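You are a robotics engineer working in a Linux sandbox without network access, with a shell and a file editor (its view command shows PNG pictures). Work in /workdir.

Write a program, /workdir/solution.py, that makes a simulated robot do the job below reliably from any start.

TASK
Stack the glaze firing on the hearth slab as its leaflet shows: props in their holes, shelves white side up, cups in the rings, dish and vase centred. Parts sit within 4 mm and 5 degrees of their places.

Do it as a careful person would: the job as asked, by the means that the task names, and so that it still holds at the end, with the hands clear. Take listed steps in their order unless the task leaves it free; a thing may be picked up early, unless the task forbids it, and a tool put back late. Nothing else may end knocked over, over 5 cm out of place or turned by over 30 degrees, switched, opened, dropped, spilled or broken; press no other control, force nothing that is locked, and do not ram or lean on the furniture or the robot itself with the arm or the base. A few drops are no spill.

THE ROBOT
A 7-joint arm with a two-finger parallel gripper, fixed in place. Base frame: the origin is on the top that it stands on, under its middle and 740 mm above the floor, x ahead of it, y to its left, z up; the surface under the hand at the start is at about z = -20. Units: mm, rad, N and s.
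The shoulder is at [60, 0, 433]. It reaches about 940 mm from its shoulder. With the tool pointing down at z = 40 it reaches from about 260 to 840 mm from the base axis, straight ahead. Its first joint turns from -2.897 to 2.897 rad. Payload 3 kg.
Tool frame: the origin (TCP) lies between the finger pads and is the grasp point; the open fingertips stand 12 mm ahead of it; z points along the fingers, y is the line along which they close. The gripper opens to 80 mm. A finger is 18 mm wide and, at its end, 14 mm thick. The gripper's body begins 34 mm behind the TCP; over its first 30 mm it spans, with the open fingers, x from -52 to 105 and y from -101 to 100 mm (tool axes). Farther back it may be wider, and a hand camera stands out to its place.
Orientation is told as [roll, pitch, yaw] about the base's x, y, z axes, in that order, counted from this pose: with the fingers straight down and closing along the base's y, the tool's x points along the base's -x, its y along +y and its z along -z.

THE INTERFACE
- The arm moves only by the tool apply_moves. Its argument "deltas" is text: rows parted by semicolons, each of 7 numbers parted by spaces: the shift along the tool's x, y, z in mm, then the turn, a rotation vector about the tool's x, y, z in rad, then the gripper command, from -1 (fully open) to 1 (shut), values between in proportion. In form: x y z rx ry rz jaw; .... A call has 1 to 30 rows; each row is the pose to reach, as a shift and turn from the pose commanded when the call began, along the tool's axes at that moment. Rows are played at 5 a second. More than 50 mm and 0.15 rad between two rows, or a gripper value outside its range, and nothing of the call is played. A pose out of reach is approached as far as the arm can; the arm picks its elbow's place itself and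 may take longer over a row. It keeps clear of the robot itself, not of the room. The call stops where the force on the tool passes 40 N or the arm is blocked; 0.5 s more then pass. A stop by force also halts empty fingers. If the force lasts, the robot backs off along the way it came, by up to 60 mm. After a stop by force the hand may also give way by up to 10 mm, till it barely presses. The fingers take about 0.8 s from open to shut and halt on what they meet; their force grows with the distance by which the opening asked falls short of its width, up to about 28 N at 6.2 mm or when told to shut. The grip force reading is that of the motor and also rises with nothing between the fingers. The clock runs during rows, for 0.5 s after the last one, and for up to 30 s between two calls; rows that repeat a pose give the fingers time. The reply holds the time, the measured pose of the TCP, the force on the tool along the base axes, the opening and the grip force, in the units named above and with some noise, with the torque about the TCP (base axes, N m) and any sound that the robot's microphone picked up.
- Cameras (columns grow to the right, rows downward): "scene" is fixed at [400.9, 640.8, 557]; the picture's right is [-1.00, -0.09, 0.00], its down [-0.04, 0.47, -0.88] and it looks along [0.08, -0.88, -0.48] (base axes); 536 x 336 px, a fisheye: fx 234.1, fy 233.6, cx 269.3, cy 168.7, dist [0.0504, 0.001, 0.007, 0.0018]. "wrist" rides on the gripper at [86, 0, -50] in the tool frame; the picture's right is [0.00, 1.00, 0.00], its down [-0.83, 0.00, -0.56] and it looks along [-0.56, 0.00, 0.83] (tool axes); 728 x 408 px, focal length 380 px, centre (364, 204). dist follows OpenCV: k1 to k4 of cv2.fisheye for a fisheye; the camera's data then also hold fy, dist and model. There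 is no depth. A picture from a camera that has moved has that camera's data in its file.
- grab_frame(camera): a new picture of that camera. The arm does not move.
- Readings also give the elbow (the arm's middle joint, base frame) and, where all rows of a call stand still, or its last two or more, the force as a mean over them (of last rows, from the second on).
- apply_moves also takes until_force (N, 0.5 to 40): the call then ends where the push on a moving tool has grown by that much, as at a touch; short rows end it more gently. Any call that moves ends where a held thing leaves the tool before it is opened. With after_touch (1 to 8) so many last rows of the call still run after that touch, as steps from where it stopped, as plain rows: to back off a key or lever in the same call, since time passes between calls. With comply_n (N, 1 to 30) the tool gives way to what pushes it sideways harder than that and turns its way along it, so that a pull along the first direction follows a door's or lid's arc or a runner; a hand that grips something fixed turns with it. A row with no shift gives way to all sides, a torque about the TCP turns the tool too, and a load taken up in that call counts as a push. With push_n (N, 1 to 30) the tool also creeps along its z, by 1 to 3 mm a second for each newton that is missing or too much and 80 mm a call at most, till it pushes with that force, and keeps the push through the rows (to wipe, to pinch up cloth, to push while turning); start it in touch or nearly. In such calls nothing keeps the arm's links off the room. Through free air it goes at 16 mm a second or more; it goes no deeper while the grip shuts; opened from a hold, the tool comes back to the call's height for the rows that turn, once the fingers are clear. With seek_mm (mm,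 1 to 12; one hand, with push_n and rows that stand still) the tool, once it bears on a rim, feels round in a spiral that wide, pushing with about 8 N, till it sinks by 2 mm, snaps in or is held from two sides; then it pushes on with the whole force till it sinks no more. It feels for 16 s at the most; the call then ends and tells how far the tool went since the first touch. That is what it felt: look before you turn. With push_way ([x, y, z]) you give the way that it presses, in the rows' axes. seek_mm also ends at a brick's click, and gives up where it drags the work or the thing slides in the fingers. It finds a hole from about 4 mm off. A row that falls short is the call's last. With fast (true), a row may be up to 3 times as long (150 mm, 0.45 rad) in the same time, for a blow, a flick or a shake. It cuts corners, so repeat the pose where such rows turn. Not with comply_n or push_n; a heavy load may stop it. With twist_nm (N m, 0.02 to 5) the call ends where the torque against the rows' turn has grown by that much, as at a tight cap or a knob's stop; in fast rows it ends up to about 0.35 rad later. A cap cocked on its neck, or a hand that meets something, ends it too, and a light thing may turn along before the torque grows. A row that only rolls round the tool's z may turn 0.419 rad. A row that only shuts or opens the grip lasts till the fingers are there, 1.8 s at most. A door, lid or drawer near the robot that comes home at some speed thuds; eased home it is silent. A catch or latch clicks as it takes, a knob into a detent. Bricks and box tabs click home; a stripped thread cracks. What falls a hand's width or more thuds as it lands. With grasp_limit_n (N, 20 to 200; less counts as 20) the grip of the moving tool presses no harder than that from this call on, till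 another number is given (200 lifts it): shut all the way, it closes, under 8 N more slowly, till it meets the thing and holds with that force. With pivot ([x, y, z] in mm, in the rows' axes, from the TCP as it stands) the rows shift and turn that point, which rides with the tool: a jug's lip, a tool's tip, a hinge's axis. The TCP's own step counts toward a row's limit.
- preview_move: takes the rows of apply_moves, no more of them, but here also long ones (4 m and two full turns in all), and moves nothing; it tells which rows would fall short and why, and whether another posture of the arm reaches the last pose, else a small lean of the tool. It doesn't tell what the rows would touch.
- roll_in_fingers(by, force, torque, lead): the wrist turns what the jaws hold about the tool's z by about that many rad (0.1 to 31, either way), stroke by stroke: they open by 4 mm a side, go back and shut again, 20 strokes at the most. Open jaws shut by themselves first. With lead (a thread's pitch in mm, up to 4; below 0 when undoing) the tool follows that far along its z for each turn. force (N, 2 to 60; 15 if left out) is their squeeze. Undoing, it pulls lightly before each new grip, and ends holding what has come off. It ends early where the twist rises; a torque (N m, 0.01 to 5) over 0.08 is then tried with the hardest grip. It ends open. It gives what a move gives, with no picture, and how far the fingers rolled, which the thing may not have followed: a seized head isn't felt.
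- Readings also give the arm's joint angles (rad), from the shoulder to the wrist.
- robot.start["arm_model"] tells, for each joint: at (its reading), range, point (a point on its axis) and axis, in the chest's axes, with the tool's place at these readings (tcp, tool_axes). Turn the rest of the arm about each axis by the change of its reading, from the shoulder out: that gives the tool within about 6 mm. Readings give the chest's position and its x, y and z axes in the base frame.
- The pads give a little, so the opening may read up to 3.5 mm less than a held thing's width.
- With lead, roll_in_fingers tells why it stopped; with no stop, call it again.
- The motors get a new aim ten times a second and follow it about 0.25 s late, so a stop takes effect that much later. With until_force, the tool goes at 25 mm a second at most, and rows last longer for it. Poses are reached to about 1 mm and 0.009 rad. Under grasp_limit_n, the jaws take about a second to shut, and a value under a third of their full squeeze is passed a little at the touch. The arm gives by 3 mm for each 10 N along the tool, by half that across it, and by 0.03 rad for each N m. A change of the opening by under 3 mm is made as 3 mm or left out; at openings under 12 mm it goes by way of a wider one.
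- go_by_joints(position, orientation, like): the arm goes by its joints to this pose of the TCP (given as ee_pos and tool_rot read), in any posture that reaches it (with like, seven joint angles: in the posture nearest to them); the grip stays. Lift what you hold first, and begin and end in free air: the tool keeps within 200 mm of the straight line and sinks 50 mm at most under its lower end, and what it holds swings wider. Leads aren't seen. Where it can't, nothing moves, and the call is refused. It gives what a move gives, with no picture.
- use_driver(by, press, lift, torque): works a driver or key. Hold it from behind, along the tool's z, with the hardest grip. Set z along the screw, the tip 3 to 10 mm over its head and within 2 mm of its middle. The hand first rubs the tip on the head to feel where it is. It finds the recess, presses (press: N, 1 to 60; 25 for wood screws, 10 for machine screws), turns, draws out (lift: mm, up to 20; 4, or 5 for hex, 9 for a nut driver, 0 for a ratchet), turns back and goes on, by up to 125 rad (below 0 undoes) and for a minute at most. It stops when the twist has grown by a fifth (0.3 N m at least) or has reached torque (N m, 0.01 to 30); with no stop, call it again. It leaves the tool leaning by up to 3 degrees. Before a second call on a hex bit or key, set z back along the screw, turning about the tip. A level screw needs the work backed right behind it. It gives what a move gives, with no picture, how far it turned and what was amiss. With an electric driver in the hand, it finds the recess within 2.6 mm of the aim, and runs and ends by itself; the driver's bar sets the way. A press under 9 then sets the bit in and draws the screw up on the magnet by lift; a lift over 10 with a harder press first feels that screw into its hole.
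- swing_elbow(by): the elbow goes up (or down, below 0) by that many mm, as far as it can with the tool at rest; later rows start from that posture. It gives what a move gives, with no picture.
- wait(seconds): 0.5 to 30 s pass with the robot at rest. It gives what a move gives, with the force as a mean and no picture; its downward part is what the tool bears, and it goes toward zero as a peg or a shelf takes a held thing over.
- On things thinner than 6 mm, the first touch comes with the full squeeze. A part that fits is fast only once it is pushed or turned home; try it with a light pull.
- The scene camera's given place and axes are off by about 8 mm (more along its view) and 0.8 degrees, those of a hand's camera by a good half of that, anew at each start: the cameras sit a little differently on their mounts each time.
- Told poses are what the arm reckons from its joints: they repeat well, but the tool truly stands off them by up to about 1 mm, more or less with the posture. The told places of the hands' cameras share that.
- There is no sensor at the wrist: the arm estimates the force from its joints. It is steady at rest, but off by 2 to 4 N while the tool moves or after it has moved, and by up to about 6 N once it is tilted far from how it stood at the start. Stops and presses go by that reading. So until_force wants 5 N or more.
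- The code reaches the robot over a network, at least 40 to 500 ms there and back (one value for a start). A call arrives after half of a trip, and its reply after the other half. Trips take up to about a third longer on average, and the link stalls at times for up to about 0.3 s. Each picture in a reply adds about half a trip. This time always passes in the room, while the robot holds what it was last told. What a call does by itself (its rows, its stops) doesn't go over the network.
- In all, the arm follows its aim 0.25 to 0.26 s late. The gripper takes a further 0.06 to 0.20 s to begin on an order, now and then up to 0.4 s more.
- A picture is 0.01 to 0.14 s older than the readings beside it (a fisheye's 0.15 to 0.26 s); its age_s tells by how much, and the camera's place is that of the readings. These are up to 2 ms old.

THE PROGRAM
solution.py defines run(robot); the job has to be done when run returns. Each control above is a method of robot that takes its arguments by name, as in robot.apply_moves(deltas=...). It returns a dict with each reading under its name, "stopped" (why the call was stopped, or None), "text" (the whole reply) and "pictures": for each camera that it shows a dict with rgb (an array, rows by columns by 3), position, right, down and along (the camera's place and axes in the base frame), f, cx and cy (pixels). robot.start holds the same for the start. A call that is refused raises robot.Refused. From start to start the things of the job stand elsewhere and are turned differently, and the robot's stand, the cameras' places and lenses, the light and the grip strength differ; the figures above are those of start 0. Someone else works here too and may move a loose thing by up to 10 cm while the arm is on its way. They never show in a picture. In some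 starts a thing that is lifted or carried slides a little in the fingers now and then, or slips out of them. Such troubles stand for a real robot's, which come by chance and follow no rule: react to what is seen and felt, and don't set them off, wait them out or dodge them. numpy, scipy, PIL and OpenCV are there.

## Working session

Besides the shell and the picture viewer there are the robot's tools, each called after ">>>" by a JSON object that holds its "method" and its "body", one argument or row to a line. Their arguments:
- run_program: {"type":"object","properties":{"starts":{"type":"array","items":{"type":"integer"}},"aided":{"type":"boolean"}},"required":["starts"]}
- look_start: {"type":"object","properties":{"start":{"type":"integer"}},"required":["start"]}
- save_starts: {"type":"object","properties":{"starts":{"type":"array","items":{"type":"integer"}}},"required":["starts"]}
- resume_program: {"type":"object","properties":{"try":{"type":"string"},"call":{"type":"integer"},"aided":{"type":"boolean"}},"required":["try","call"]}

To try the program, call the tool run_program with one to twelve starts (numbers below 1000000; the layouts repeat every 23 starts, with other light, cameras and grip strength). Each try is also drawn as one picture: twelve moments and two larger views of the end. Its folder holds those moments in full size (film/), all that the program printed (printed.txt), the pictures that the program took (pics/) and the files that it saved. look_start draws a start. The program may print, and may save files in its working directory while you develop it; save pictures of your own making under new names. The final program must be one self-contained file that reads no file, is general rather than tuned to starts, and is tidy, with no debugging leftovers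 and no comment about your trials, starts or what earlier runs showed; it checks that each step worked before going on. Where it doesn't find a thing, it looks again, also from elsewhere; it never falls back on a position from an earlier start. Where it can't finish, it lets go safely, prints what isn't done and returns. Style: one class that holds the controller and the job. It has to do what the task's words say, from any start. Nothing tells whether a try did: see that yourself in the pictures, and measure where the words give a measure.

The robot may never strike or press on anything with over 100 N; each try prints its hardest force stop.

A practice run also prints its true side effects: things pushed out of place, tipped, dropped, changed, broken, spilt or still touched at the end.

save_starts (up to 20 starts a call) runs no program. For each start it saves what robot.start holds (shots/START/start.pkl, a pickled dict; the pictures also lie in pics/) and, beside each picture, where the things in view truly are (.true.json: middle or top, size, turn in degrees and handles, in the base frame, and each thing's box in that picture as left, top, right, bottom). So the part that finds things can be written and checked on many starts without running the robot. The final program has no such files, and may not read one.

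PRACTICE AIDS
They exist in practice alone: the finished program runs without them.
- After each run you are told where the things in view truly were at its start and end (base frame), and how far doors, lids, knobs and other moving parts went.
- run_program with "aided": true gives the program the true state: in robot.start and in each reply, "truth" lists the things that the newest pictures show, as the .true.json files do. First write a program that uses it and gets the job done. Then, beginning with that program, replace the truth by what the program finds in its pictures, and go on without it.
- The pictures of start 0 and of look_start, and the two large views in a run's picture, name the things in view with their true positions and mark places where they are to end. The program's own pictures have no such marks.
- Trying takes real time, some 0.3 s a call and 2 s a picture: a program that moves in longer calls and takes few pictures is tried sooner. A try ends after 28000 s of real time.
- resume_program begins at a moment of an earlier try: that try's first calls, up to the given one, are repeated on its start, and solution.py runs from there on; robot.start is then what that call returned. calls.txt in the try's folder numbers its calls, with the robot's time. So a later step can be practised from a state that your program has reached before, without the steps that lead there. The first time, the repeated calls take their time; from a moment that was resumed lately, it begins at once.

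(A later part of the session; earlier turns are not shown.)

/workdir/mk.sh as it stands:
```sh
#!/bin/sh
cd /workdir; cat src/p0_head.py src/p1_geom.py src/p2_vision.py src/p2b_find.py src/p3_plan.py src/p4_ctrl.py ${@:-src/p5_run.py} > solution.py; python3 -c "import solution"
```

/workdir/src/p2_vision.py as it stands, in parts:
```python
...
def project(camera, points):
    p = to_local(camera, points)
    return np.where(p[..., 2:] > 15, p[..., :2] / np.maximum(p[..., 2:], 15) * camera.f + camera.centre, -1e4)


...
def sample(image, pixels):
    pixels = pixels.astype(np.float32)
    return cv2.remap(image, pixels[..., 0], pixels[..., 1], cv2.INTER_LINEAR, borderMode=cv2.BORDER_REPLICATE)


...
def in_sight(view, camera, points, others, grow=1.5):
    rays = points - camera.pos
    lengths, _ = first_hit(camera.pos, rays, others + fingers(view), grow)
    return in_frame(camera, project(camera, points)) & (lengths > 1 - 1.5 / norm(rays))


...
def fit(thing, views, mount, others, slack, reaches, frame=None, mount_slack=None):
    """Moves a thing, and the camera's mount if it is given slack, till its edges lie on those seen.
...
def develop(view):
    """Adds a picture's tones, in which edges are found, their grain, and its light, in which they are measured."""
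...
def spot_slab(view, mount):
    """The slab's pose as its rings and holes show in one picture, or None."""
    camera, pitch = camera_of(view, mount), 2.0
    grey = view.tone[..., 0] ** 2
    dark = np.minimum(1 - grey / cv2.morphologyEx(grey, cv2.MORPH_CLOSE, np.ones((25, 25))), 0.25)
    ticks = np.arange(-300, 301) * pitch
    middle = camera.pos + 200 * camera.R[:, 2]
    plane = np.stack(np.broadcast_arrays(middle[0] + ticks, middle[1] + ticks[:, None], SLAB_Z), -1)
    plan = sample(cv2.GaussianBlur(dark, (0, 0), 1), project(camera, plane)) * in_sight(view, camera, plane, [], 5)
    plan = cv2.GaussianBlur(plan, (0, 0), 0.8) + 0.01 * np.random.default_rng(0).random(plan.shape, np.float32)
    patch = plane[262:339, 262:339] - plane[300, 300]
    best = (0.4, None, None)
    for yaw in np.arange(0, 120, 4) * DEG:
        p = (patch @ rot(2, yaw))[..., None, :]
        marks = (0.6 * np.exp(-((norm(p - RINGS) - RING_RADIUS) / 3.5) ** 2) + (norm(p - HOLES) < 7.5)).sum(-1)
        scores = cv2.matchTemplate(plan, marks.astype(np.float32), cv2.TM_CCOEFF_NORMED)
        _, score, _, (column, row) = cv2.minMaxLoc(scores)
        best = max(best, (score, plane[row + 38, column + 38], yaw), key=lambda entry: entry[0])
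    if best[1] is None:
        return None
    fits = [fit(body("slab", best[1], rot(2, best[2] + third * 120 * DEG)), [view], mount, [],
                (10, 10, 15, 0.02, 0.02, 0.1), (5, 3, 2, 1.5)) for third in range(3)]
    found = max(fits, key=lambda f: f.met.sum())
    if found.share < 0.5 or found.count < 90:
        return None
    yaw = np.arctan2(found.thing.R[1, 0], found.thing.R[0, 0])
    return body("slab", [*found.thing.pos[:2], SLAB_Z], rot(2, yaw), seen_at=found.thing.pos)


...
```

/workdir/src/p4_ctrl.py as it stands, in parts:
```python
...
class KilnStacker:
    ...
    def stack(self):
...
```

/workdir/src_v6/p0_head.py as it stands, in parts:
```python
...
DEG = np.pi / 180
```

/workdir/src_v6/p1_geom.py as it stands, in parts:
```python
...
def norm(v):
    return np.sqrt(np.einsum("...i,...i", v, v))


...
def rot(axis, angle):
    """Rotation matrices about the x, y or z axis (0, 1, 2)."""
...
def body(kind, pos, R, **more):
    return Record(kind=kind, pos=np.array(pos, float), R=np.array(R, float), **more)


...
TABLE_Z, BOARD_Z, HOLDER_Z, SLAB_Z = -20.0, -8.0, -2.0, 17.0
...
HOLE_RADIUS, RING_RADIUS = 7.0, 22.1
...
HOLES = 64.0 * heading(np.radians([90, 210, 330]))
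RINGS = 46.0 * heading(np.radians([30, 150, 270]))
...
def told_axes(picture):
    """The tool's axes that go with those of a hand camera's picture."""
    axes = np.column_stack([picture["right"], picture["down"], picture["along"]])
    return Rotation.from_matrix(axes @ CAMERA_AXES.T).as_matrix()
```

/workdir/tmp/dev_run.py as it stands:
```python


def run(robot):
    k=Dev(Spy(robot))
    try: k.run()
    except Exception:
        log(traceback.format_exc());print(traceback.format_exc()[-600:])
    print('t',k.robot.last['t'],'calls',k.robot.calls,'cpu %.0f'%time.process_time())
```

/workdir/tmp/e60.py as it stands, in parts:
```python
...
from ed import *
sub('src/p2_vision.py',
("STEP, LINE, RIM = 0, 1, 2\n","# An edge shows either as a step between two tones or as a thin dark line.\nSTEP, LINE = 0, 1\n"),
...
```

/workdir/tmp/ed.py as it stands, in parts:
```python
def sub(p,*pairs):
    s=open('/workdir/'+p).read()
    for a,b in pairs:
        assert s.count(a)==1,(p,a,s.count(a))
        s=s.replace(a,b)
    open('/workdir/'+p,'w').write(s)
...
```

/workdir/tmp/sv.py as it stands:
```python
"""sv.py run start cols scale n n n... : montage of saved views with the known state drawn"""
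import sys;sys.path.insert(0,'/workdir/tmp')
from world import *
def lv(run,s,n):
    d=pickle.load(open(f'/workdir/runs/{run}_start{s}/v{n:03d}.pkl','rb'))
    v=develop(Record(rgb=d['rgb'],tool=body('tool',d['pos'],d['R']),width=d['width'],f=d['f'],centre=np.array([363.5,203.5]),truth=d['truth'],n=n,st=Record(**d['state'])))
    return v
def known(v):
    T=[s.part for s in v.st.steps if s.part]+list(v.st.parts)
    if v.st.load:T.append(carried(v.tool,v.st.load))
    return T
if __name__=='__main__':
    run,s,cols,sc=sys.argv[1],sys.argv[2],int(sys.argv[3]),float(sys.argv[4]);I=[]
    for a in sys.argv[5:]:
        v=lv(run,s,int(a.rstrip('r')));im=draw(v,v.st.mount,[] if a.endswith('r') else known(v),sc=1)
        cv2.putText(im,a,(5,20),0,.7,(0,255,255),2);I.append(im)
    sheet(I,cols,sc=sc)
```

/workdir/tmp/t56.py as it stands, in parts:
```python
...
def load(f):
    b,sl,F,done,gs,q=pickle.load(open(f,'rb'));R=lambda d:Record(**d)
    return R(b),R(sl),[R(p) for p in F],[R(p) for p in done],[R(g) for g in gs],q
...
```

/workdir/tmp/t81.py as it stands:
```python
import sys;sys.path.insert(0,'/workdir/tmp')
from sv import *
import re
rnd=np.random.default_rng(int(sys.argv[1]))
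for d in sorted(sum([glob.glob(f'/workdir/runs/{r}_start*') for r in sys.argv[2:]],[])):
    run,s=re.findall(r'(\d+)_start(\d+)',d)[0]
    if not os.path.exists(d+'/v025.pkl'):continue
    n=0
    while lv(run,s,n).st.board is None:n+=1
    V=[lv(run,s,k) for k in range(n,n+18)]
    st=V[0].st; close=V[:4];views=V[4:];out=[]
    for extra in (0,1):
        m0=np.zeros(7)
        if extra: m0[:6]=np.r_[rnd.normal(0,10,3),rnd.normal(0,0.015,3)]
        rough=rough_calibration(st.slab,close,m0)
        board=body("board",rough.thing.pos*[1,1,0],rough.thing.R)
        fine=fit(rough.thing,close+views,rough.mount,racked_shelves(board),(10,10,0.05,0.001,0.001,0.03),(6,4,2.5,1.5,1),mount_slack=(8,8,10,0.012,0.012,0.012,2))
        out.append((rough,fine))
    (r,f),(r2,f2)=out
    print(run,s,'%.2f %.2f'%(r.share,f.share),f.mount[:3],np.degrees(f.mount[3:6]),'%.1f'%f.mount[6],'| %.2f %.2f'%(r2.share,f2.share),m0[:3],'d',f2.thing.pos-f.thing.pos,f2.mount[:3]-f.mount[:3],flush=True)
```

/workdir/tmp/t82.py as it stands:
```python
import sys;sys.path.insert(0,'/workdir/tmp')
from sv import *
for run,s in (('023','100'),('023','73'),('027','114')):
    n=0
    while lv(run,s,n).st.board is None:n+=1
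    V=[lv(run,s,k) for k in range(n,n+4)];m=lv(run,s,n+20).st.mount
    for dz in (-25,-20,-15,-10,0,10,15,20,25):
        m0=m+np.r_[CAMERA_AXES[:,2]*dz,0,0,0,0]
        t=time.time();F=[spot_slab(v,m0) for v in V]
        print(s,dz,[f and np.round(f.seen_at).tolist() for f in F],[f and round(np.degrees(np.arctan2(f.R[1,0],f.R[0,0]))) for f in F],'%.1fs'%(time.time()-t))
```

```bash
cd /workdir; export OMP_NUM_THREADS=1; python3 - <<'E'
import sys; sys.path.insert(0,'tmp')
from ed import sub
sub('src/p2_vision.py',('''    ticks = np.arange(-300, 301) * pitch
    middle = camera.pos + 200 * camera.R[:, 2]
    plane = np.stack(np.broadcast_arrays(middle[0] + ticks, middle[1] + ticks[:, None], SLAB_Z), -1)
    plan = sample(cv2.GaussianBlur(dark, (0, 0), 1), project(camera, plane)) * in_sight(view, camera, plane, [], 5)
    plan = cv2.GaussianBlur(plan, (0, 0), 0.8) + 0.01 * np.random.default_rng(0).random(plan.shape, np.float32)
    patch = plane[262:339, 262:339] - plane[300, 300]
    best = (0.4, None, None)
    for yaw in np.arange(0, 120, 4) * DEG:
        p = (patch @ rot(2, yaw))[..., None, :]
        marks = (0.6 * np.exp(-((norm(p - RINGS) - RING_RADIUS) / 3.5) ** 2) + (norm(p - HOLES) < 7.5)).sum(-1)
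        scores = cv2.matchTemplate(plan, marks.astype(np.float32), cv2.TM_CCOEFF_NORMED)
        _, score, _, (column, row) = cv2.minMaxLoc(scores)
        best = max(best, (score, plane[row + 38, column + 38], yaw), key=lambda entry: entry[0])
    if best[1] is None:
        return None
    fits = [fit(body("slab", best[1], rot(2, best[2] + third * 120 * DEG)), [view], mount, [],
                (10, 10, 15, 0.02, 0.02, 0.1), (5, 3, 2, 1.5)) for third in range(3)]
    found = max(fits, key=lambda f: f.met.sum())
    if found.share < 0.5 or found.count < 90:
        return None
''','''    ticks = np.arange(-300, 301) * pitch
    middle = camera.pos + 200 * camera.R[:, 2]
    best = (0.4, None, None)
    for height in SLAB_Z + np.array([-14, 0, 14]):
        plane = np.stack(np.broadcast_arrays(middle[0] + ticks, middle[1] + ticks[:, None], height), -1)
        plan = sample(cv2.GaussianBlur(dark, (0, 0), 1), project(camera, plane)) * in_sight(view, camera, plane, [], 5)
        plan = cv2.GaussianBlur(plan, (0, 0), 0.8) + 0.01 * np.random.default_rng(0).random(plan.shape, np.float32)
        for yaw in np.arange(0, 120, 4) * DEG:
            p = ((plane[262:339, 262:339] - plane[300, 300]) @ rot(2, yaw))[..., None, :]
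            marks = (0.6 * np.exp(-((norm(p - RINGS) - RING_RADIUS) / 3.5) ** 2) + (norm(p - HOLES) < 7.5)).sum(-1)
            scores = cv2.matchTemplate(plan, marks.astype(np.float32), cv2.TM_CCOEFF_NORMED)
            _, score, _, (column, row) = cv2.minMaxLoc(scores)
            best = max(best, (score, plane[row + 38, column + 38], yaw), key=lambda entry: entry[0])
    if best[1] is None:
        return None
    fits = [fit(body("slab", best[1], rot(2, best[2] + third * 120 * DEG)), [view], mount, [],
                (10, 10, 15, 0.02, 0.02, 0.1), (5, 3, 2, 1.5)) for third in range(3)]
    found = max(fits, key=lambda f: f.met.sum())
    if found.share < 0.8 or found.count < 90:
        return None
'''),('''seen_at=found.thing.pos)''','''seen_at=found.thing.pos,DBG=[(round(float(f.share),2),f.count) for f in fits])'''))
E
sed -i 's/\[f and np.round(f.seen_at).tolist() for f in F\]/[f and f.DBG for f in F]/' tmp/t82.py; python3 tmp/t82.py &
cat > tmp/t83.py <<'E'
import sys;sys.path.insert(0,'/workdir/tmp')
from world import *
for f in sorted(glob.glob('/workdir/shots/*/start.pkl')):
    st=pickle.load(open(f,'rb'));w=st['pictures']['wrist']
    v=develop(Record(rgb=w['rgb'],tool=body('tool',st['ee_pos'],told_axes(w)),width=80,f=w['f'],centre=np.array([363.5,203.5])))
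    r=spot_slab(v,np.zeros(7))
    print(f.split('/')[-2],r and (np.round(r.seen_at),round(np.degrees(np.arctan2(r.R[1,0],r.R[0,0]))),r.DBG),flush=True)
E
python3 tmp/t83.py > tmp/o1.txt; wait; cat tmp/o1.txt
```

```text
100 -25 [[(0.75, 179), (1.0, 179), (0.7, 181)], [(0.75, 174), (1.0, 164), (0.74, 174)], [(0.75, 176), (1.0, 180), (0.74, 174)], [(0.78, 170), (1.0, 171), (0.77, 169)]] [135, 135, 135, 135] 12.9s
100 -20 [[(0.75, 179), (1.0, 180), (0.7, 181)], [(0.75, 174), (1.0, 165), (0.74, 174)], [(0.75, 176), (1.0, 181), (0.74, 174)], [(0.78, 169), (1.0, 172), (0.77, 169)]] [135, 135, 135, 135] 18.0s
100 -15 [[(0.75, 179), (1.0, 180), (0.7, 181)], [(0.75, 174), (1.0, 166), (0.74, 174)], [(0.75, 176), (1.0, 182), (0.74, 174)], [(0.77, 172), (1.0, 173), (0.75, 173)]] [135, 135, 135, 135] 14.7s
100 -10 [[(0.75, 179), (1.0, 182), (0.7, 181)], [(0.75, 174), (1.0, 168), (0.74, 174)], [(0.75, 176), (1.0, 182), (0.74, 174)], [(0.77, 172), (1.0, 174), (0.75, 173)]] [135, 135, 135, 135] 15.7s
100 0 [[(0.75, 179), (1.0, 182), (0.7, 181)], [(0.75, 174), (1.0, 168), (0.74, 174)], [(0.75, 176), (1.0, 182), (0.74, 174)], [(0.76, 174), (1.0, 175), (0.75, 174)]] [135, 135, 135, 135] 16.1s
100 10 [[(0.75, 179), (1.0, 182), (0.7, 181)], [(0.75, 174), (1.0, 168), (0.74, 174)], [(0.75, 176), (1.0, 182), (0.74, 174)], [(0.76, 174), (1.0, 179), (0.75, 174)]] [135, 135, 135, 135] 16.3s
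100 15 [[(0.75, 179), (1.0, 182), (0.7, 181)], [(0.75, 174), (1.0, 168), (0.74, 174)], [(0.75, 176), (1.0, 182), (0.74, 174)], [(0.76, 174), (0.99, 181), (0.75, 174)]] [135, 135, 135, 135] 15.5s
100 20 [[(0.75, 179), (1.0, 182), (0.7, 181)], [(0.75, 174), (1.0, 168), (0.74, 174)], [(0.75, 176), (1.0, 182), (0.74, 174)], [(0.76, 174), (0.98, 182), (0.75, 174)]] [135, 135, 135, 135] 16.4s
100 25 [[(0.75, 179), (1.0, 182), (0.7, 181)], [(0.75, 174), (1.0, 168), (0.74, 174)], [(0.75, 176), (1.0, 182), (0.74, 174)], [(0.76, 174), (0.98, 182), (0.75, 174)]] [135, 135, 135, 135] 13.2s
73 -25 [[(0.74, 176), (1.0, 178), (0.72, 179)], [(0.76, 173), (1.0, 161), (0.75, 171)], [(0.75, 175), (1.0, 166), (0.75, 173)], [(0.79, 166), (1.0, 157), (0.77, 166)]] [135, 135, 135, 135] 13.6s
73 -20 [[(0.74, 176), (1.0, 179), (0.72, 179)], [(0.76, 174), (1.0, 162), (0.74, 173)], [(0.75, 175), (1.0, 166), (0.75, 173)], [(0.78, 167), (1.0, 157), (0.77, 167)]] [135, 135, 135, 135] 17.1s
73 -15 [[(0.74, 176), (1.0, 180), (0.72, 179)], [(0.76, 174), (1.0, 162), (0.74, 173)], [(0.75, 175), (1.0, 168), (0.75, 173)], [(0.77, 168), (1.0, 159), (0.76, 168)]] [135, 135, 135, 135] 12.9s
73 -10 [[(0.74, 176), (1.0, 181), (0.72, 179)], [(0.76, 174), (1.0, 164), (0.74, 173)], [(0.75, 175), (1.0, 169), (0.75, 173)], [(0.77, 168), (1.0, 160), (0.75, 170)]] [135, 135, 135, 135] 17.1s
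73 0 [[(0.74, 176), (1.0, 182), (0.72, 179)], [(0.76, 174), (1.0, 166), (0.74, 173)], [(0.75, 175), (1.0, 169), (0.75, 173)], [(0.76, 170), (1.0, 161), (0.75, 171)]] [135, 135, 135, 135] 13.3s
73 10 [[(0.74, 176), (1.0, 182), (0.72, 179)], [(0.76, 174), (1.0, 167), (0.74, 173)], [(0.75, 175), (1.0, 169), (0.75, 173)], [(0.76, 171), (1.0, 165), (0.75, 171)]] [135, 135, 135, 135] 15.3s
73 15 [[(0.74, 176), (1.0, 182), (0.72, 179)], [(0.76, 174), (1.0, 167), (0.74, 173)], [(0.75, 175), (1.0, 169), (0.75, 173)], [(0.76, 171), (1.0, 167), (0.75, 171)]] [135, 135, 135, 135] 11.0s
73 20 [[(0.74, 176), (1.0, 182), (0.72, 179)], [(0.76, 174), (1.0, 167), (0.74, 173)], [(0.75, 175), (1.0, 169), (0.75, 173)], [(0.76, 171), (0.99, 168), (0.75, 171)]] [135, 135, 135, 135] 17.7s
73 25 [[(0.74, 176), (1.0, 182), (0.72, 179)], [(0.76, 174), (1.0, 167), (0.74, 173)], [(0.74, 175), (1.0, 169), (0.75, 173)], [(0.76, 171), (0.99, 168), (0.75, 171)]] [135, 135, 135, 135] 10.1s
114 -25 [[(0.72, 177), (1.0, 180), (0.71, 179)], [(0.74, 174), (1.0, 164), (0.73, 175)], [(0.72, 177), (1.0, 180), (0.73, 176)], [(0.76, 169), (1.0, 161), (0.76, 169)]] [135, 135, 135, 135] 17.2s
114 -20 [[(0.72, 177), (1.0, 180), (0.71, 179)], [(0.74, 174), (1.0, 164), (0.73, 175)], [(0.72, 177), (1.0, 180), (0.73, 176)], [(0.76, 169), (1.0, 161), (0.76, 169)]] [135, 135, 135, 135] 9.8s
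114 -15 [[(0.72, 177), (1.0, 182), (0.71, 179)], [(0.74, 174), (1.0, 165), (0.73, 175)], [(0.72, 177), (1.0, 181), (0.73, 176)], [(0.75, 171), (1.0, 161), (0.76, 170)]] [135, 135, 135, 135] 17.9s
114 -10 [[(0.72, 177), (1.0, 182), (0.71, 179)], [(0.74, 174), (1.0, 166), (0.73, 175)], [(0.72, 177), (1.0, 182), (0.73, 176)], [(0.75, 171), (1.0, 163), (0.75, 171)]] [135, 135, 135, 135] 9.4s
114 0 [[(0.72, 177), (1.0, 182), (0.71, 179)], [(0.74, 174), (1.0, 168), (0.73, 175)], [(0.72, 177), (1.0, 182), (0.73, 176)], [(0.75, 171), (1.0, 165), (0.75, 171)]] [135, 135, 135, 135] 17.8s
114 10 [[(0.72, 177), (1.0, 182), (0.71, 179)], [(0.74, 174), (1.0, 168), (0.73, 175)], [(0.72, 177), (1.0, 182), (0.73, 176)], [(0.75, 171), (1.0, 167), (0.75, 171)]] [135, 135, 135, 135] 15.4s
114 15 [[(0.72, 177), (1.0, 182), (0.71, 179)], [(0.74, 174), (1.0, 168), (0.73, 175)], [(0.72, 177), (1.0, 182), (0.73, 176)], [(0.75, 171), (1.0, 167), (0.75, 171)]] [135, 135, 135, 135] 17.0s
114 20 [[(0.72, 177), (1.0, 182), (0.71, 179)], [(0.74, 174), (1.0, 168), (0.73, 175)], [(0.72, 177), (1.0, 182), (0.73, 176)], [(0.75, 171), (1.0, 168), (0.75, 171)]] [135, 135, 135, 135] 18.4s
114 25 [[(0.72, 177), (1.0, 182), (0.71, 179)], [(0.74, 174), (1.0, 168), (0.73, 175)], [(0.72, 177), (1.0, 182), (0.73, 176)], [(0.75, 171), (1.0, 168), (0.75, 171)]] [135, 135, 135, 135] 14.3s
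0 None
1 None
10 (array([608., 254.,   9.]), 135, [(0.72, 180), (0.98, 182), (0.71, 179)])
100 None
1000 (array([539., 400.,  12.]), 135, [(0.7, 182), (0.96, 182), (0.71, 182)])
100000 (array([542., 327.,  10.]), 135, [(0.74, 175), (0.98, 171), (0.75, 171)])
1001 (array([533., 255.,  22.]), 135, [(0.81, 127), (1.0, 130), (0.78, 131)])
101 None
102 (array([610., 258.,  16.]), 135, [(0.74, 175), (1.0, 177), (0.74, 176)])
103 None
11 (array([545., 397.,  18.]), 135, [(0.74, 176), (1.0, 179), (0.75, 176)])
110 (array([534., 257.,  21.]), 135, [(0.79, 151), (1.0, 153), (0.78, 156)])
12 (array([546., 251.,  13.]), 135, [(0.77, 142), (1.0, 143), (0.77, 146)])
12345 (array([535., 323.,  19.]), 135, [(0.82, 129), (1.0, 131), (0.79, 131)])
13 (array([545., 320.,  11.]), 135, [(0.71, 182), (0.99, 179), (0.75, 180)])
14 None
15 (array([542., 255.,  13.]), 135, [(0.72, 182), (1.0, 182), (0.71, 182)])
150 (array([539., 257.,  23.]), 135, [(0.72, 178), (1.0, 179), (0.72, 178)])
16 (array([609., 330.,  15.]), 135, [(0.73, 182), (1.0, 182), (0.72, 182)])
17 (array([541., 327.,  15.]), 135, [(0.76, 178), (0.99, 182), (0.72, 179)])
18 (array([537., 254.,  13.]), 135, [(0.72, 151), (0.97, 150), (0.7, 149)])
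19 (array([542., 324.,  11.]), 135, [(0.7, 182), (1.0, 182), (0.72, 182)])
2 (array([601., 249.,  24.]), 135, [(0.71, 182), (1.0, 182), (0.7, 182)])
20 (array([461., 395.,  32.]), 135, [(0.71, 179), (1.0, 176), (0.71, 181)])
21 (array([540., 324.,  19.]), 135, [(0.78, 165), (1.0, 162), (0.77, 167)])
22 (array([574., 289.,  28.]), 135, [(0.74, 176), (1.0, 174), (0.73, 178)])
23 None
24 (array([534., 323.,  11.]), 135, [(0.71, 182), (1.0, 182), (0.71, 182)])
250001 (array([537., 257.,  20.]), 136, [(0.73, 182), (0.99, 182), (0.71, 182)])
3 (array([545., 327.,  14.]), 135, [(0.72, 178), (1.0, 176), (0.71, 180)])
4 (array([537., 324.,   7.]), 135, [(0.73, 182), (1.0, 182), (0.71, 182)])
46 (array([537., 261.,  18.]), 135, [(0.71, 182), (1.0, 182), (0.71, 182)])
5 (array([465., 402.,  15.]), 135, [(0.72, 182), (1.0, 182), (0.72, 182)])
5000 None
50000 (array([530., 326.,  12.]), 135, [(0.78, 166), (1.0, 164), (0.77, 168)])
500002 (array([471., 398.,  12.]), 135, [(0.74, 182), (1.0, 182), (0.73, 182)])
6 (array([397., 460.,  22.]), 135, [(0.71, 182), (1.0, 182), (0.72, 182)])
654321 (array([537., 328.,  17.]), 135, [(0.74, 177), (0.98, 172), (0.79, 175)])
7 (array([572., 287.,  28.]), 135, [(0.75, 178), (1.0, 175), (0.77, 173)])
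77777 None
8 (array([468., 396.,   7.]), 135, [(0.77, 166), (1.0, 168), (0.76, 168)])
800003 (array([534., 323.,  18.]), 135, [(0.79, 163), (1.0, 160), (0.78, 165)])
9 (array([543., 326.,  10.]), 135, [(0.78, 165), (1.0, 168), (0.77, 167)])
900004 (array([539., 254.,  14.]), 135, [(0.78, 164), (1.0, 166), (0.78, 165)])
987654 (array([535., 401.,   7.]), 135, [(0.74, 180), (1.0, 182), (0.75, 178)])
999999 (array([462., 399.,  13.]), 135, [(0.79, 166), (1.0, 165), (0.77, 168)])
```

```bash
cd /workdir; export OMP_NUM_THREADS=1; python3 - <<'E'
import sys; sys.path.insert(0,'tmp')
from ed import sub
sub('src/p2_vision.py',('''    found = max(fits, key=lambda f: f.met.sum())
    if found.share < 0.8 or found.count < 90:
        return None
''','''    _, second, found = sorted(fits, key=lambda f: f.met.sum())
    if found.share < 0.5 or found.count < 90 or found.met.sum() < 1.08 * second.met.sum():
        return None
'''),(''',DBG=[(round(float(f.share),2),f.count) for f in fits])''',''')'''),
('''    """The slab's pose as its rings and holes show in one picture, or None."""''','''    """The slab's pose as its rings and holes show in one picture, and its edges tell its turn; or None."""'''))
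E
sed -i 's/,r.DBG//' tmp/t83.py
cat > tmp/t84.py <<'E'
import sys;sys.path.insert(0,'/workdir/tmp')
from sv import *
import re
for d in sorted(glob.glob('/workdir/runs/02[0-7]_start*')):
    run,s=re.findall(r'(\d+)_start(\d+)',d)[0]
    if not os.path.exists(d+'/v025.pkl'):continue
    n=0;out=[]
    while True:
        v=lv(run,s,n)
        if v.st.board is not None:break
        r=spot_slab(v,np.zeros(7));out.append(r and (np.round(r.seen_at).tolist(),round(np.degrees(np.arctan2(r.R[1,0],r.R[0,0])))));n+=1
    print(run,s,out,flush=True)
E
(python3 tmp/t84.py > tmp/o3.txt; python3 tmp/t81.py 3 020 019 018 > tmp/o2.txt) & python3 tmp/t81.py 2 027 023 > tmp/o1.txt; wait; cat tmp/o3.txt; cat tmp/o1.txt tmp/o2.txt | cut -c1-17,60-130
```

```text
Still running in the background as job /tmp/bash_jobs.1000/a186a1ffcc15 (pid 6062).
```

```bash
cd /workdir; cat tmp/o3.txt; cat tmp/o1.txt tmp/o2.txt | awk '{printf "%s %s %s %s |", $1,$2,$3,$4; split($0,a,"|"); print a[2]}' | cut -c1-70; cat /tmp/bash_jobs.1000/a186a1ffcc15/stderr
```

```text
020 48 [([610.0, 256.0, 7.0], 135)]
020 61 [([536.0, 256.0, 27.0], 135)]
020 62 [([606.0, 323.0, 15.0], 135)]
020 63 [([538.0, 324.0, 24.0], 135)]
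020 64 [None, None, None, ([540.0, 264.0, 11.0], 135)]
020 65 [([539.0, 330.0, 18.0], 135)]
020 66 [([472.0, 395.0, 8.0], 135)]
020 67 [([535.0, 325.0, 16.0], 134)]
020 68 [None, ([572.0, 288.0, 8.0], 135)]
020 70 [None, ([539.0, 325.0, 17.0], 135)]
020 76 [([571.0, 287.0, 16.0], 136)]
020 79 [([613.0, 257.0, 25.0], 135)]
021 81 [([540.0, 259.0, 24.0], 135)]
021 82 [([540.0, 324.0, 17.0], 135)]
021 91 [([571.0, 290.0, 27.0], 135)]
021 93 [([534.0, 328.0, 15.0], 135)]
022 69 [([535.0, 253.0, 12.0], 135)]
022 74 [([469.0, 393.0, 16.0], 135)]
022 77 [([465.0, 400.0, 16.0], 135)]
022 83 [([545.0, 255.0, 7.0], 135)]
022 85 [None, None, None, ([611.0, 330.0, 7.0], 135)]
023 100 [None, None, ([471.0, 405.0, 9.0], 135)]
023 104 [([531.0, 254.0, 23.0], 135)]
023 105 [None, None, ([546.0, 324.0, 18.0], 134)]
023 106 [([535.0, 256.0, 19.0], 136)]
023 72 [([547.0, 327.0, 12.0], 135)]
023 73 [([538.0, 328.0, 10.0], 135)]
023 75 [None, ([396.0, 462.0, 9.0], 135)]
023 78 [([544.0, 323.0, 12.0], 135)]
023 80 [([533.0, 388.0, 18.0], 135)]
023 92 [([538.0, 257.0, 14.0], 135)]
023 96 [([537.0, 325.0, 19.0], 135)]
023 97 [([470.0, 392.0, 17.0], 135)]
026 96 []
027 108 [([604.0, 325.0, 19.0], 135)]
027 109 [None, ([538.0, 329.0, 20.0], 135)]
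027 111 [([543.0, 325.0, 13.0], 135)]
027 112 [([477.0, 387.0, 13.0], 135)]
027 113 [([538.0, 323.0, 12.0], 135)]
027 114 [([577.0, 292.0, 7.0], 135)]
027 75 [None, ([395.0, 463.0, 9.0], 135)]
023 100 0.99 1.00 | 0.45 1.00 [ 1.89 -5.23 -4.13] d [-0. -0. -0.] [ 0.
023 104 1.00 0.99 | 1.00 0.99 [-3.25  7.74  2.81] d [-0. -0.  0.] [ 0.
023 105 1.00 1.00 | 1.00 1.00 [-3.29 -7.92  4.55] d [-0.  0.  0.] [-0.
023 106 1.00 0.99 | 1.00 0.99 [ 1.27 -8.92  8.41] d [-0. -0.  0.] [-0.
023 72 1.00 0.99 | 0.86 0.99 [-10.11   7.83  20.57] d [-0. -0.  0.] [0
023 73 1.00 0.99 | 1.00 0.99 [ 8.41  1.29 10.78] d [-0. -0. -0.] [-0. 
023 75 1.00 1.00 | 1.00 1.00 [ -1.7    8.68 -11.3 ] d [-0. -0. -0.] [-
023 78 1.00 1.00 | 0.98 1.00 [ -7.64 -10.79  -5.63] d [ 0.  0. -0.] [-
023 80 1.00 0.99 | 0.97 0.99 [-18.73  11.29  10.35] d [-0. -0.  0.] [-
023 92 1.00 0.98 | 1.00 0.98 [ 0.88 10.   23.75] d [0. 0. 0.] [ 0.    
023 96 1.00 1.00 | 1.00 1.00 [ 6.48 -1.97 -1.79] d [-0. -0.  0.] [ 0. 
023 97 1.00 0.99 | 1.00 0.99 [-15.3  -24.34  11.99] d [ 0. -0.  0.] [ 
027 108 1.00 1.00 | 0.99 1.00 [-7.42  4.78 -0.77] d [-0. -0. -0.] [0. 
027 109 1.00 0.98 | 1.00 0.98 [ 3.54  4.16 -2.77] d [-0. -0.  0.] [ 0.
027 111 1.00 0.99 | 1.00 0.99 [-7.59 -1.34 -9.06] d [-0. -0.  0.] [-0.
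027 112 1.00 0.99 | 0.99 0.99 [14.29 -6.68  1.53] d [-0.  0.  0.] [0. 
027 113 1.00 1.00 | 0.99 1.00 [-4.35 -7.03 -6.78] d [-0. -0. -0.] [ 0.
027 114 1.00 1.00 | 0.64 1.00 [4.01 9.08 6.47] d [-0.  0.  0.] [-0.02 
027 75 1.00 0.99 | 0.97 0.99 [ 18.72 -10.47   9.68] d [-0. -0.  0.] [ 
018 41 1.00 1.00 | 1.00 1.00 [ 20.41 -25.56   4.18] d [-0. -0.  0.] [-
019 48 1.00 1.00 | 0.47 1.00 [-20.2   -2.32  -8.65] d [-0.  0.  0.] [-
019 57 1.00 0.99 | 1.00 0.99 [ -2.81  -6.68 -10.55] d [-0. -0.  0.] [ 
020 48 1.00 0.99 | 0.94 0.99 [ 9.58 -2.    0.24] d [-0.  0.  0.] [ 0. 
020 61 1.00 0.99 | 1.00 0.99 [-1.83  5.41 19.35] d [ 0. -0. -0.] [ 0. 
020 62 0.99 0.98 | 0.99 0.98 [-8.86 -2.92  8.83] d [-0.  0.  0.] [-0. 
020 63 1.00 1.00 | 0.83 1.00 [-28.28  10.21  -9.6 ] d [-0. -0.  0.] [0
020 64 1.00 1.00 | 0.95 1.00 [ -4.45 -10.76   0.26] d [ 0. -0.  0.] [ 
020 65 1.00 1.00 | 1.00 1.00 [ 1.94 11.12 -2.06] d [0. 0. 0.] [ 0. -0.
020 66 0.99 0.99 | 0.91 0.99 [-2.15 -7.83  2.29] d [-0. -0.  0.] [ 0.0
020 67 1.00 1.00 | 0.94 1.00 [-16.39   0.61  -9.64] d [-0.  0. -0.] [ 
020 68 1.00 0.99 | 1.00 0.99 [  7.1   11.56 -21.58] d [-0. -0.  0.] [-
020 70 1.00 1.00 | 0.95 1.00 [ 15.91 -11.91   3.55] d [-0. -0.  0.] [ 
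020 76 1.00 0.99 | 0.99 0.99 [ -3.72 -17.18  16.82] d [ 0. -0.  0.] [-
020 79 0.99 0.99 | 0.93 0.99 [ 3.49 -6.39 -8.  ] d [-0. -0.  0.] [ 0. 
```

```bash
cd /workdir; export OMP_NUM_THREADS=1; awk 'length>120{print FILENAME": "FNR": "length}' src/*; python3 tmp/t65.py 027 | cut -c1-220; ./mk.sh tmp/dev_lib.py tmp/dev_run.py; rm -f log.txt
```

```text
027_start108 ta0 1.0 ta1 1.1 ta2 0.7 cu0 0.4 cu1 0.1 cu2 0.3 S1 1.3 sh0 0.9 sh1 0.1 sh2 0.5 di 0.6 S2 0.6 va 1.3
027_start109 ta0 0.6 ta1 0.9 ta2 0.7 cu0 0.6 cu1 1.7 cu2 0.9 S1 1.0 sh0 1.4 sh1 0.7 sh2 0.4 di 1.3 S2 1.3 va 1.3
027_start111 ta0 0.8 ta1 0.4 cu0 0.5 cu1 1.3 cu2 0.8 S1 0.9 sh0 0.8 sh1 0.7 sh2 0.5 di 0.1 S2 0.1 va 0.1
027_start112 
027_start113 ta0 0.4 ta1 0.9 ta2 1.2 cu0 1.1 cu1 0.7 cu2 1.5 S1 0.1 sh0 1.3 sh1 0.6 sh2 0.4 di 0.1 S2 1.3 va 0.9
027_start114 ta0 1.8 ta1 1.7 ta2 0.8 cu0 2.1 cu1 0.4 cu2 1.4 S1 0.8 sh0 1.2 sh1 0.7 sh2 0.7 di 0.9 S2 0.9 va 1.3
/027_start75 ta0 0.5 ta1 0.4 ta2 0.7 cu0 0.9 cu1 0.5 cu2 0.8 S1 1.4 sh0 0.7 sh1 0.4 sh2 1.6 di 1.0 S2 1.4 va 0.9
```

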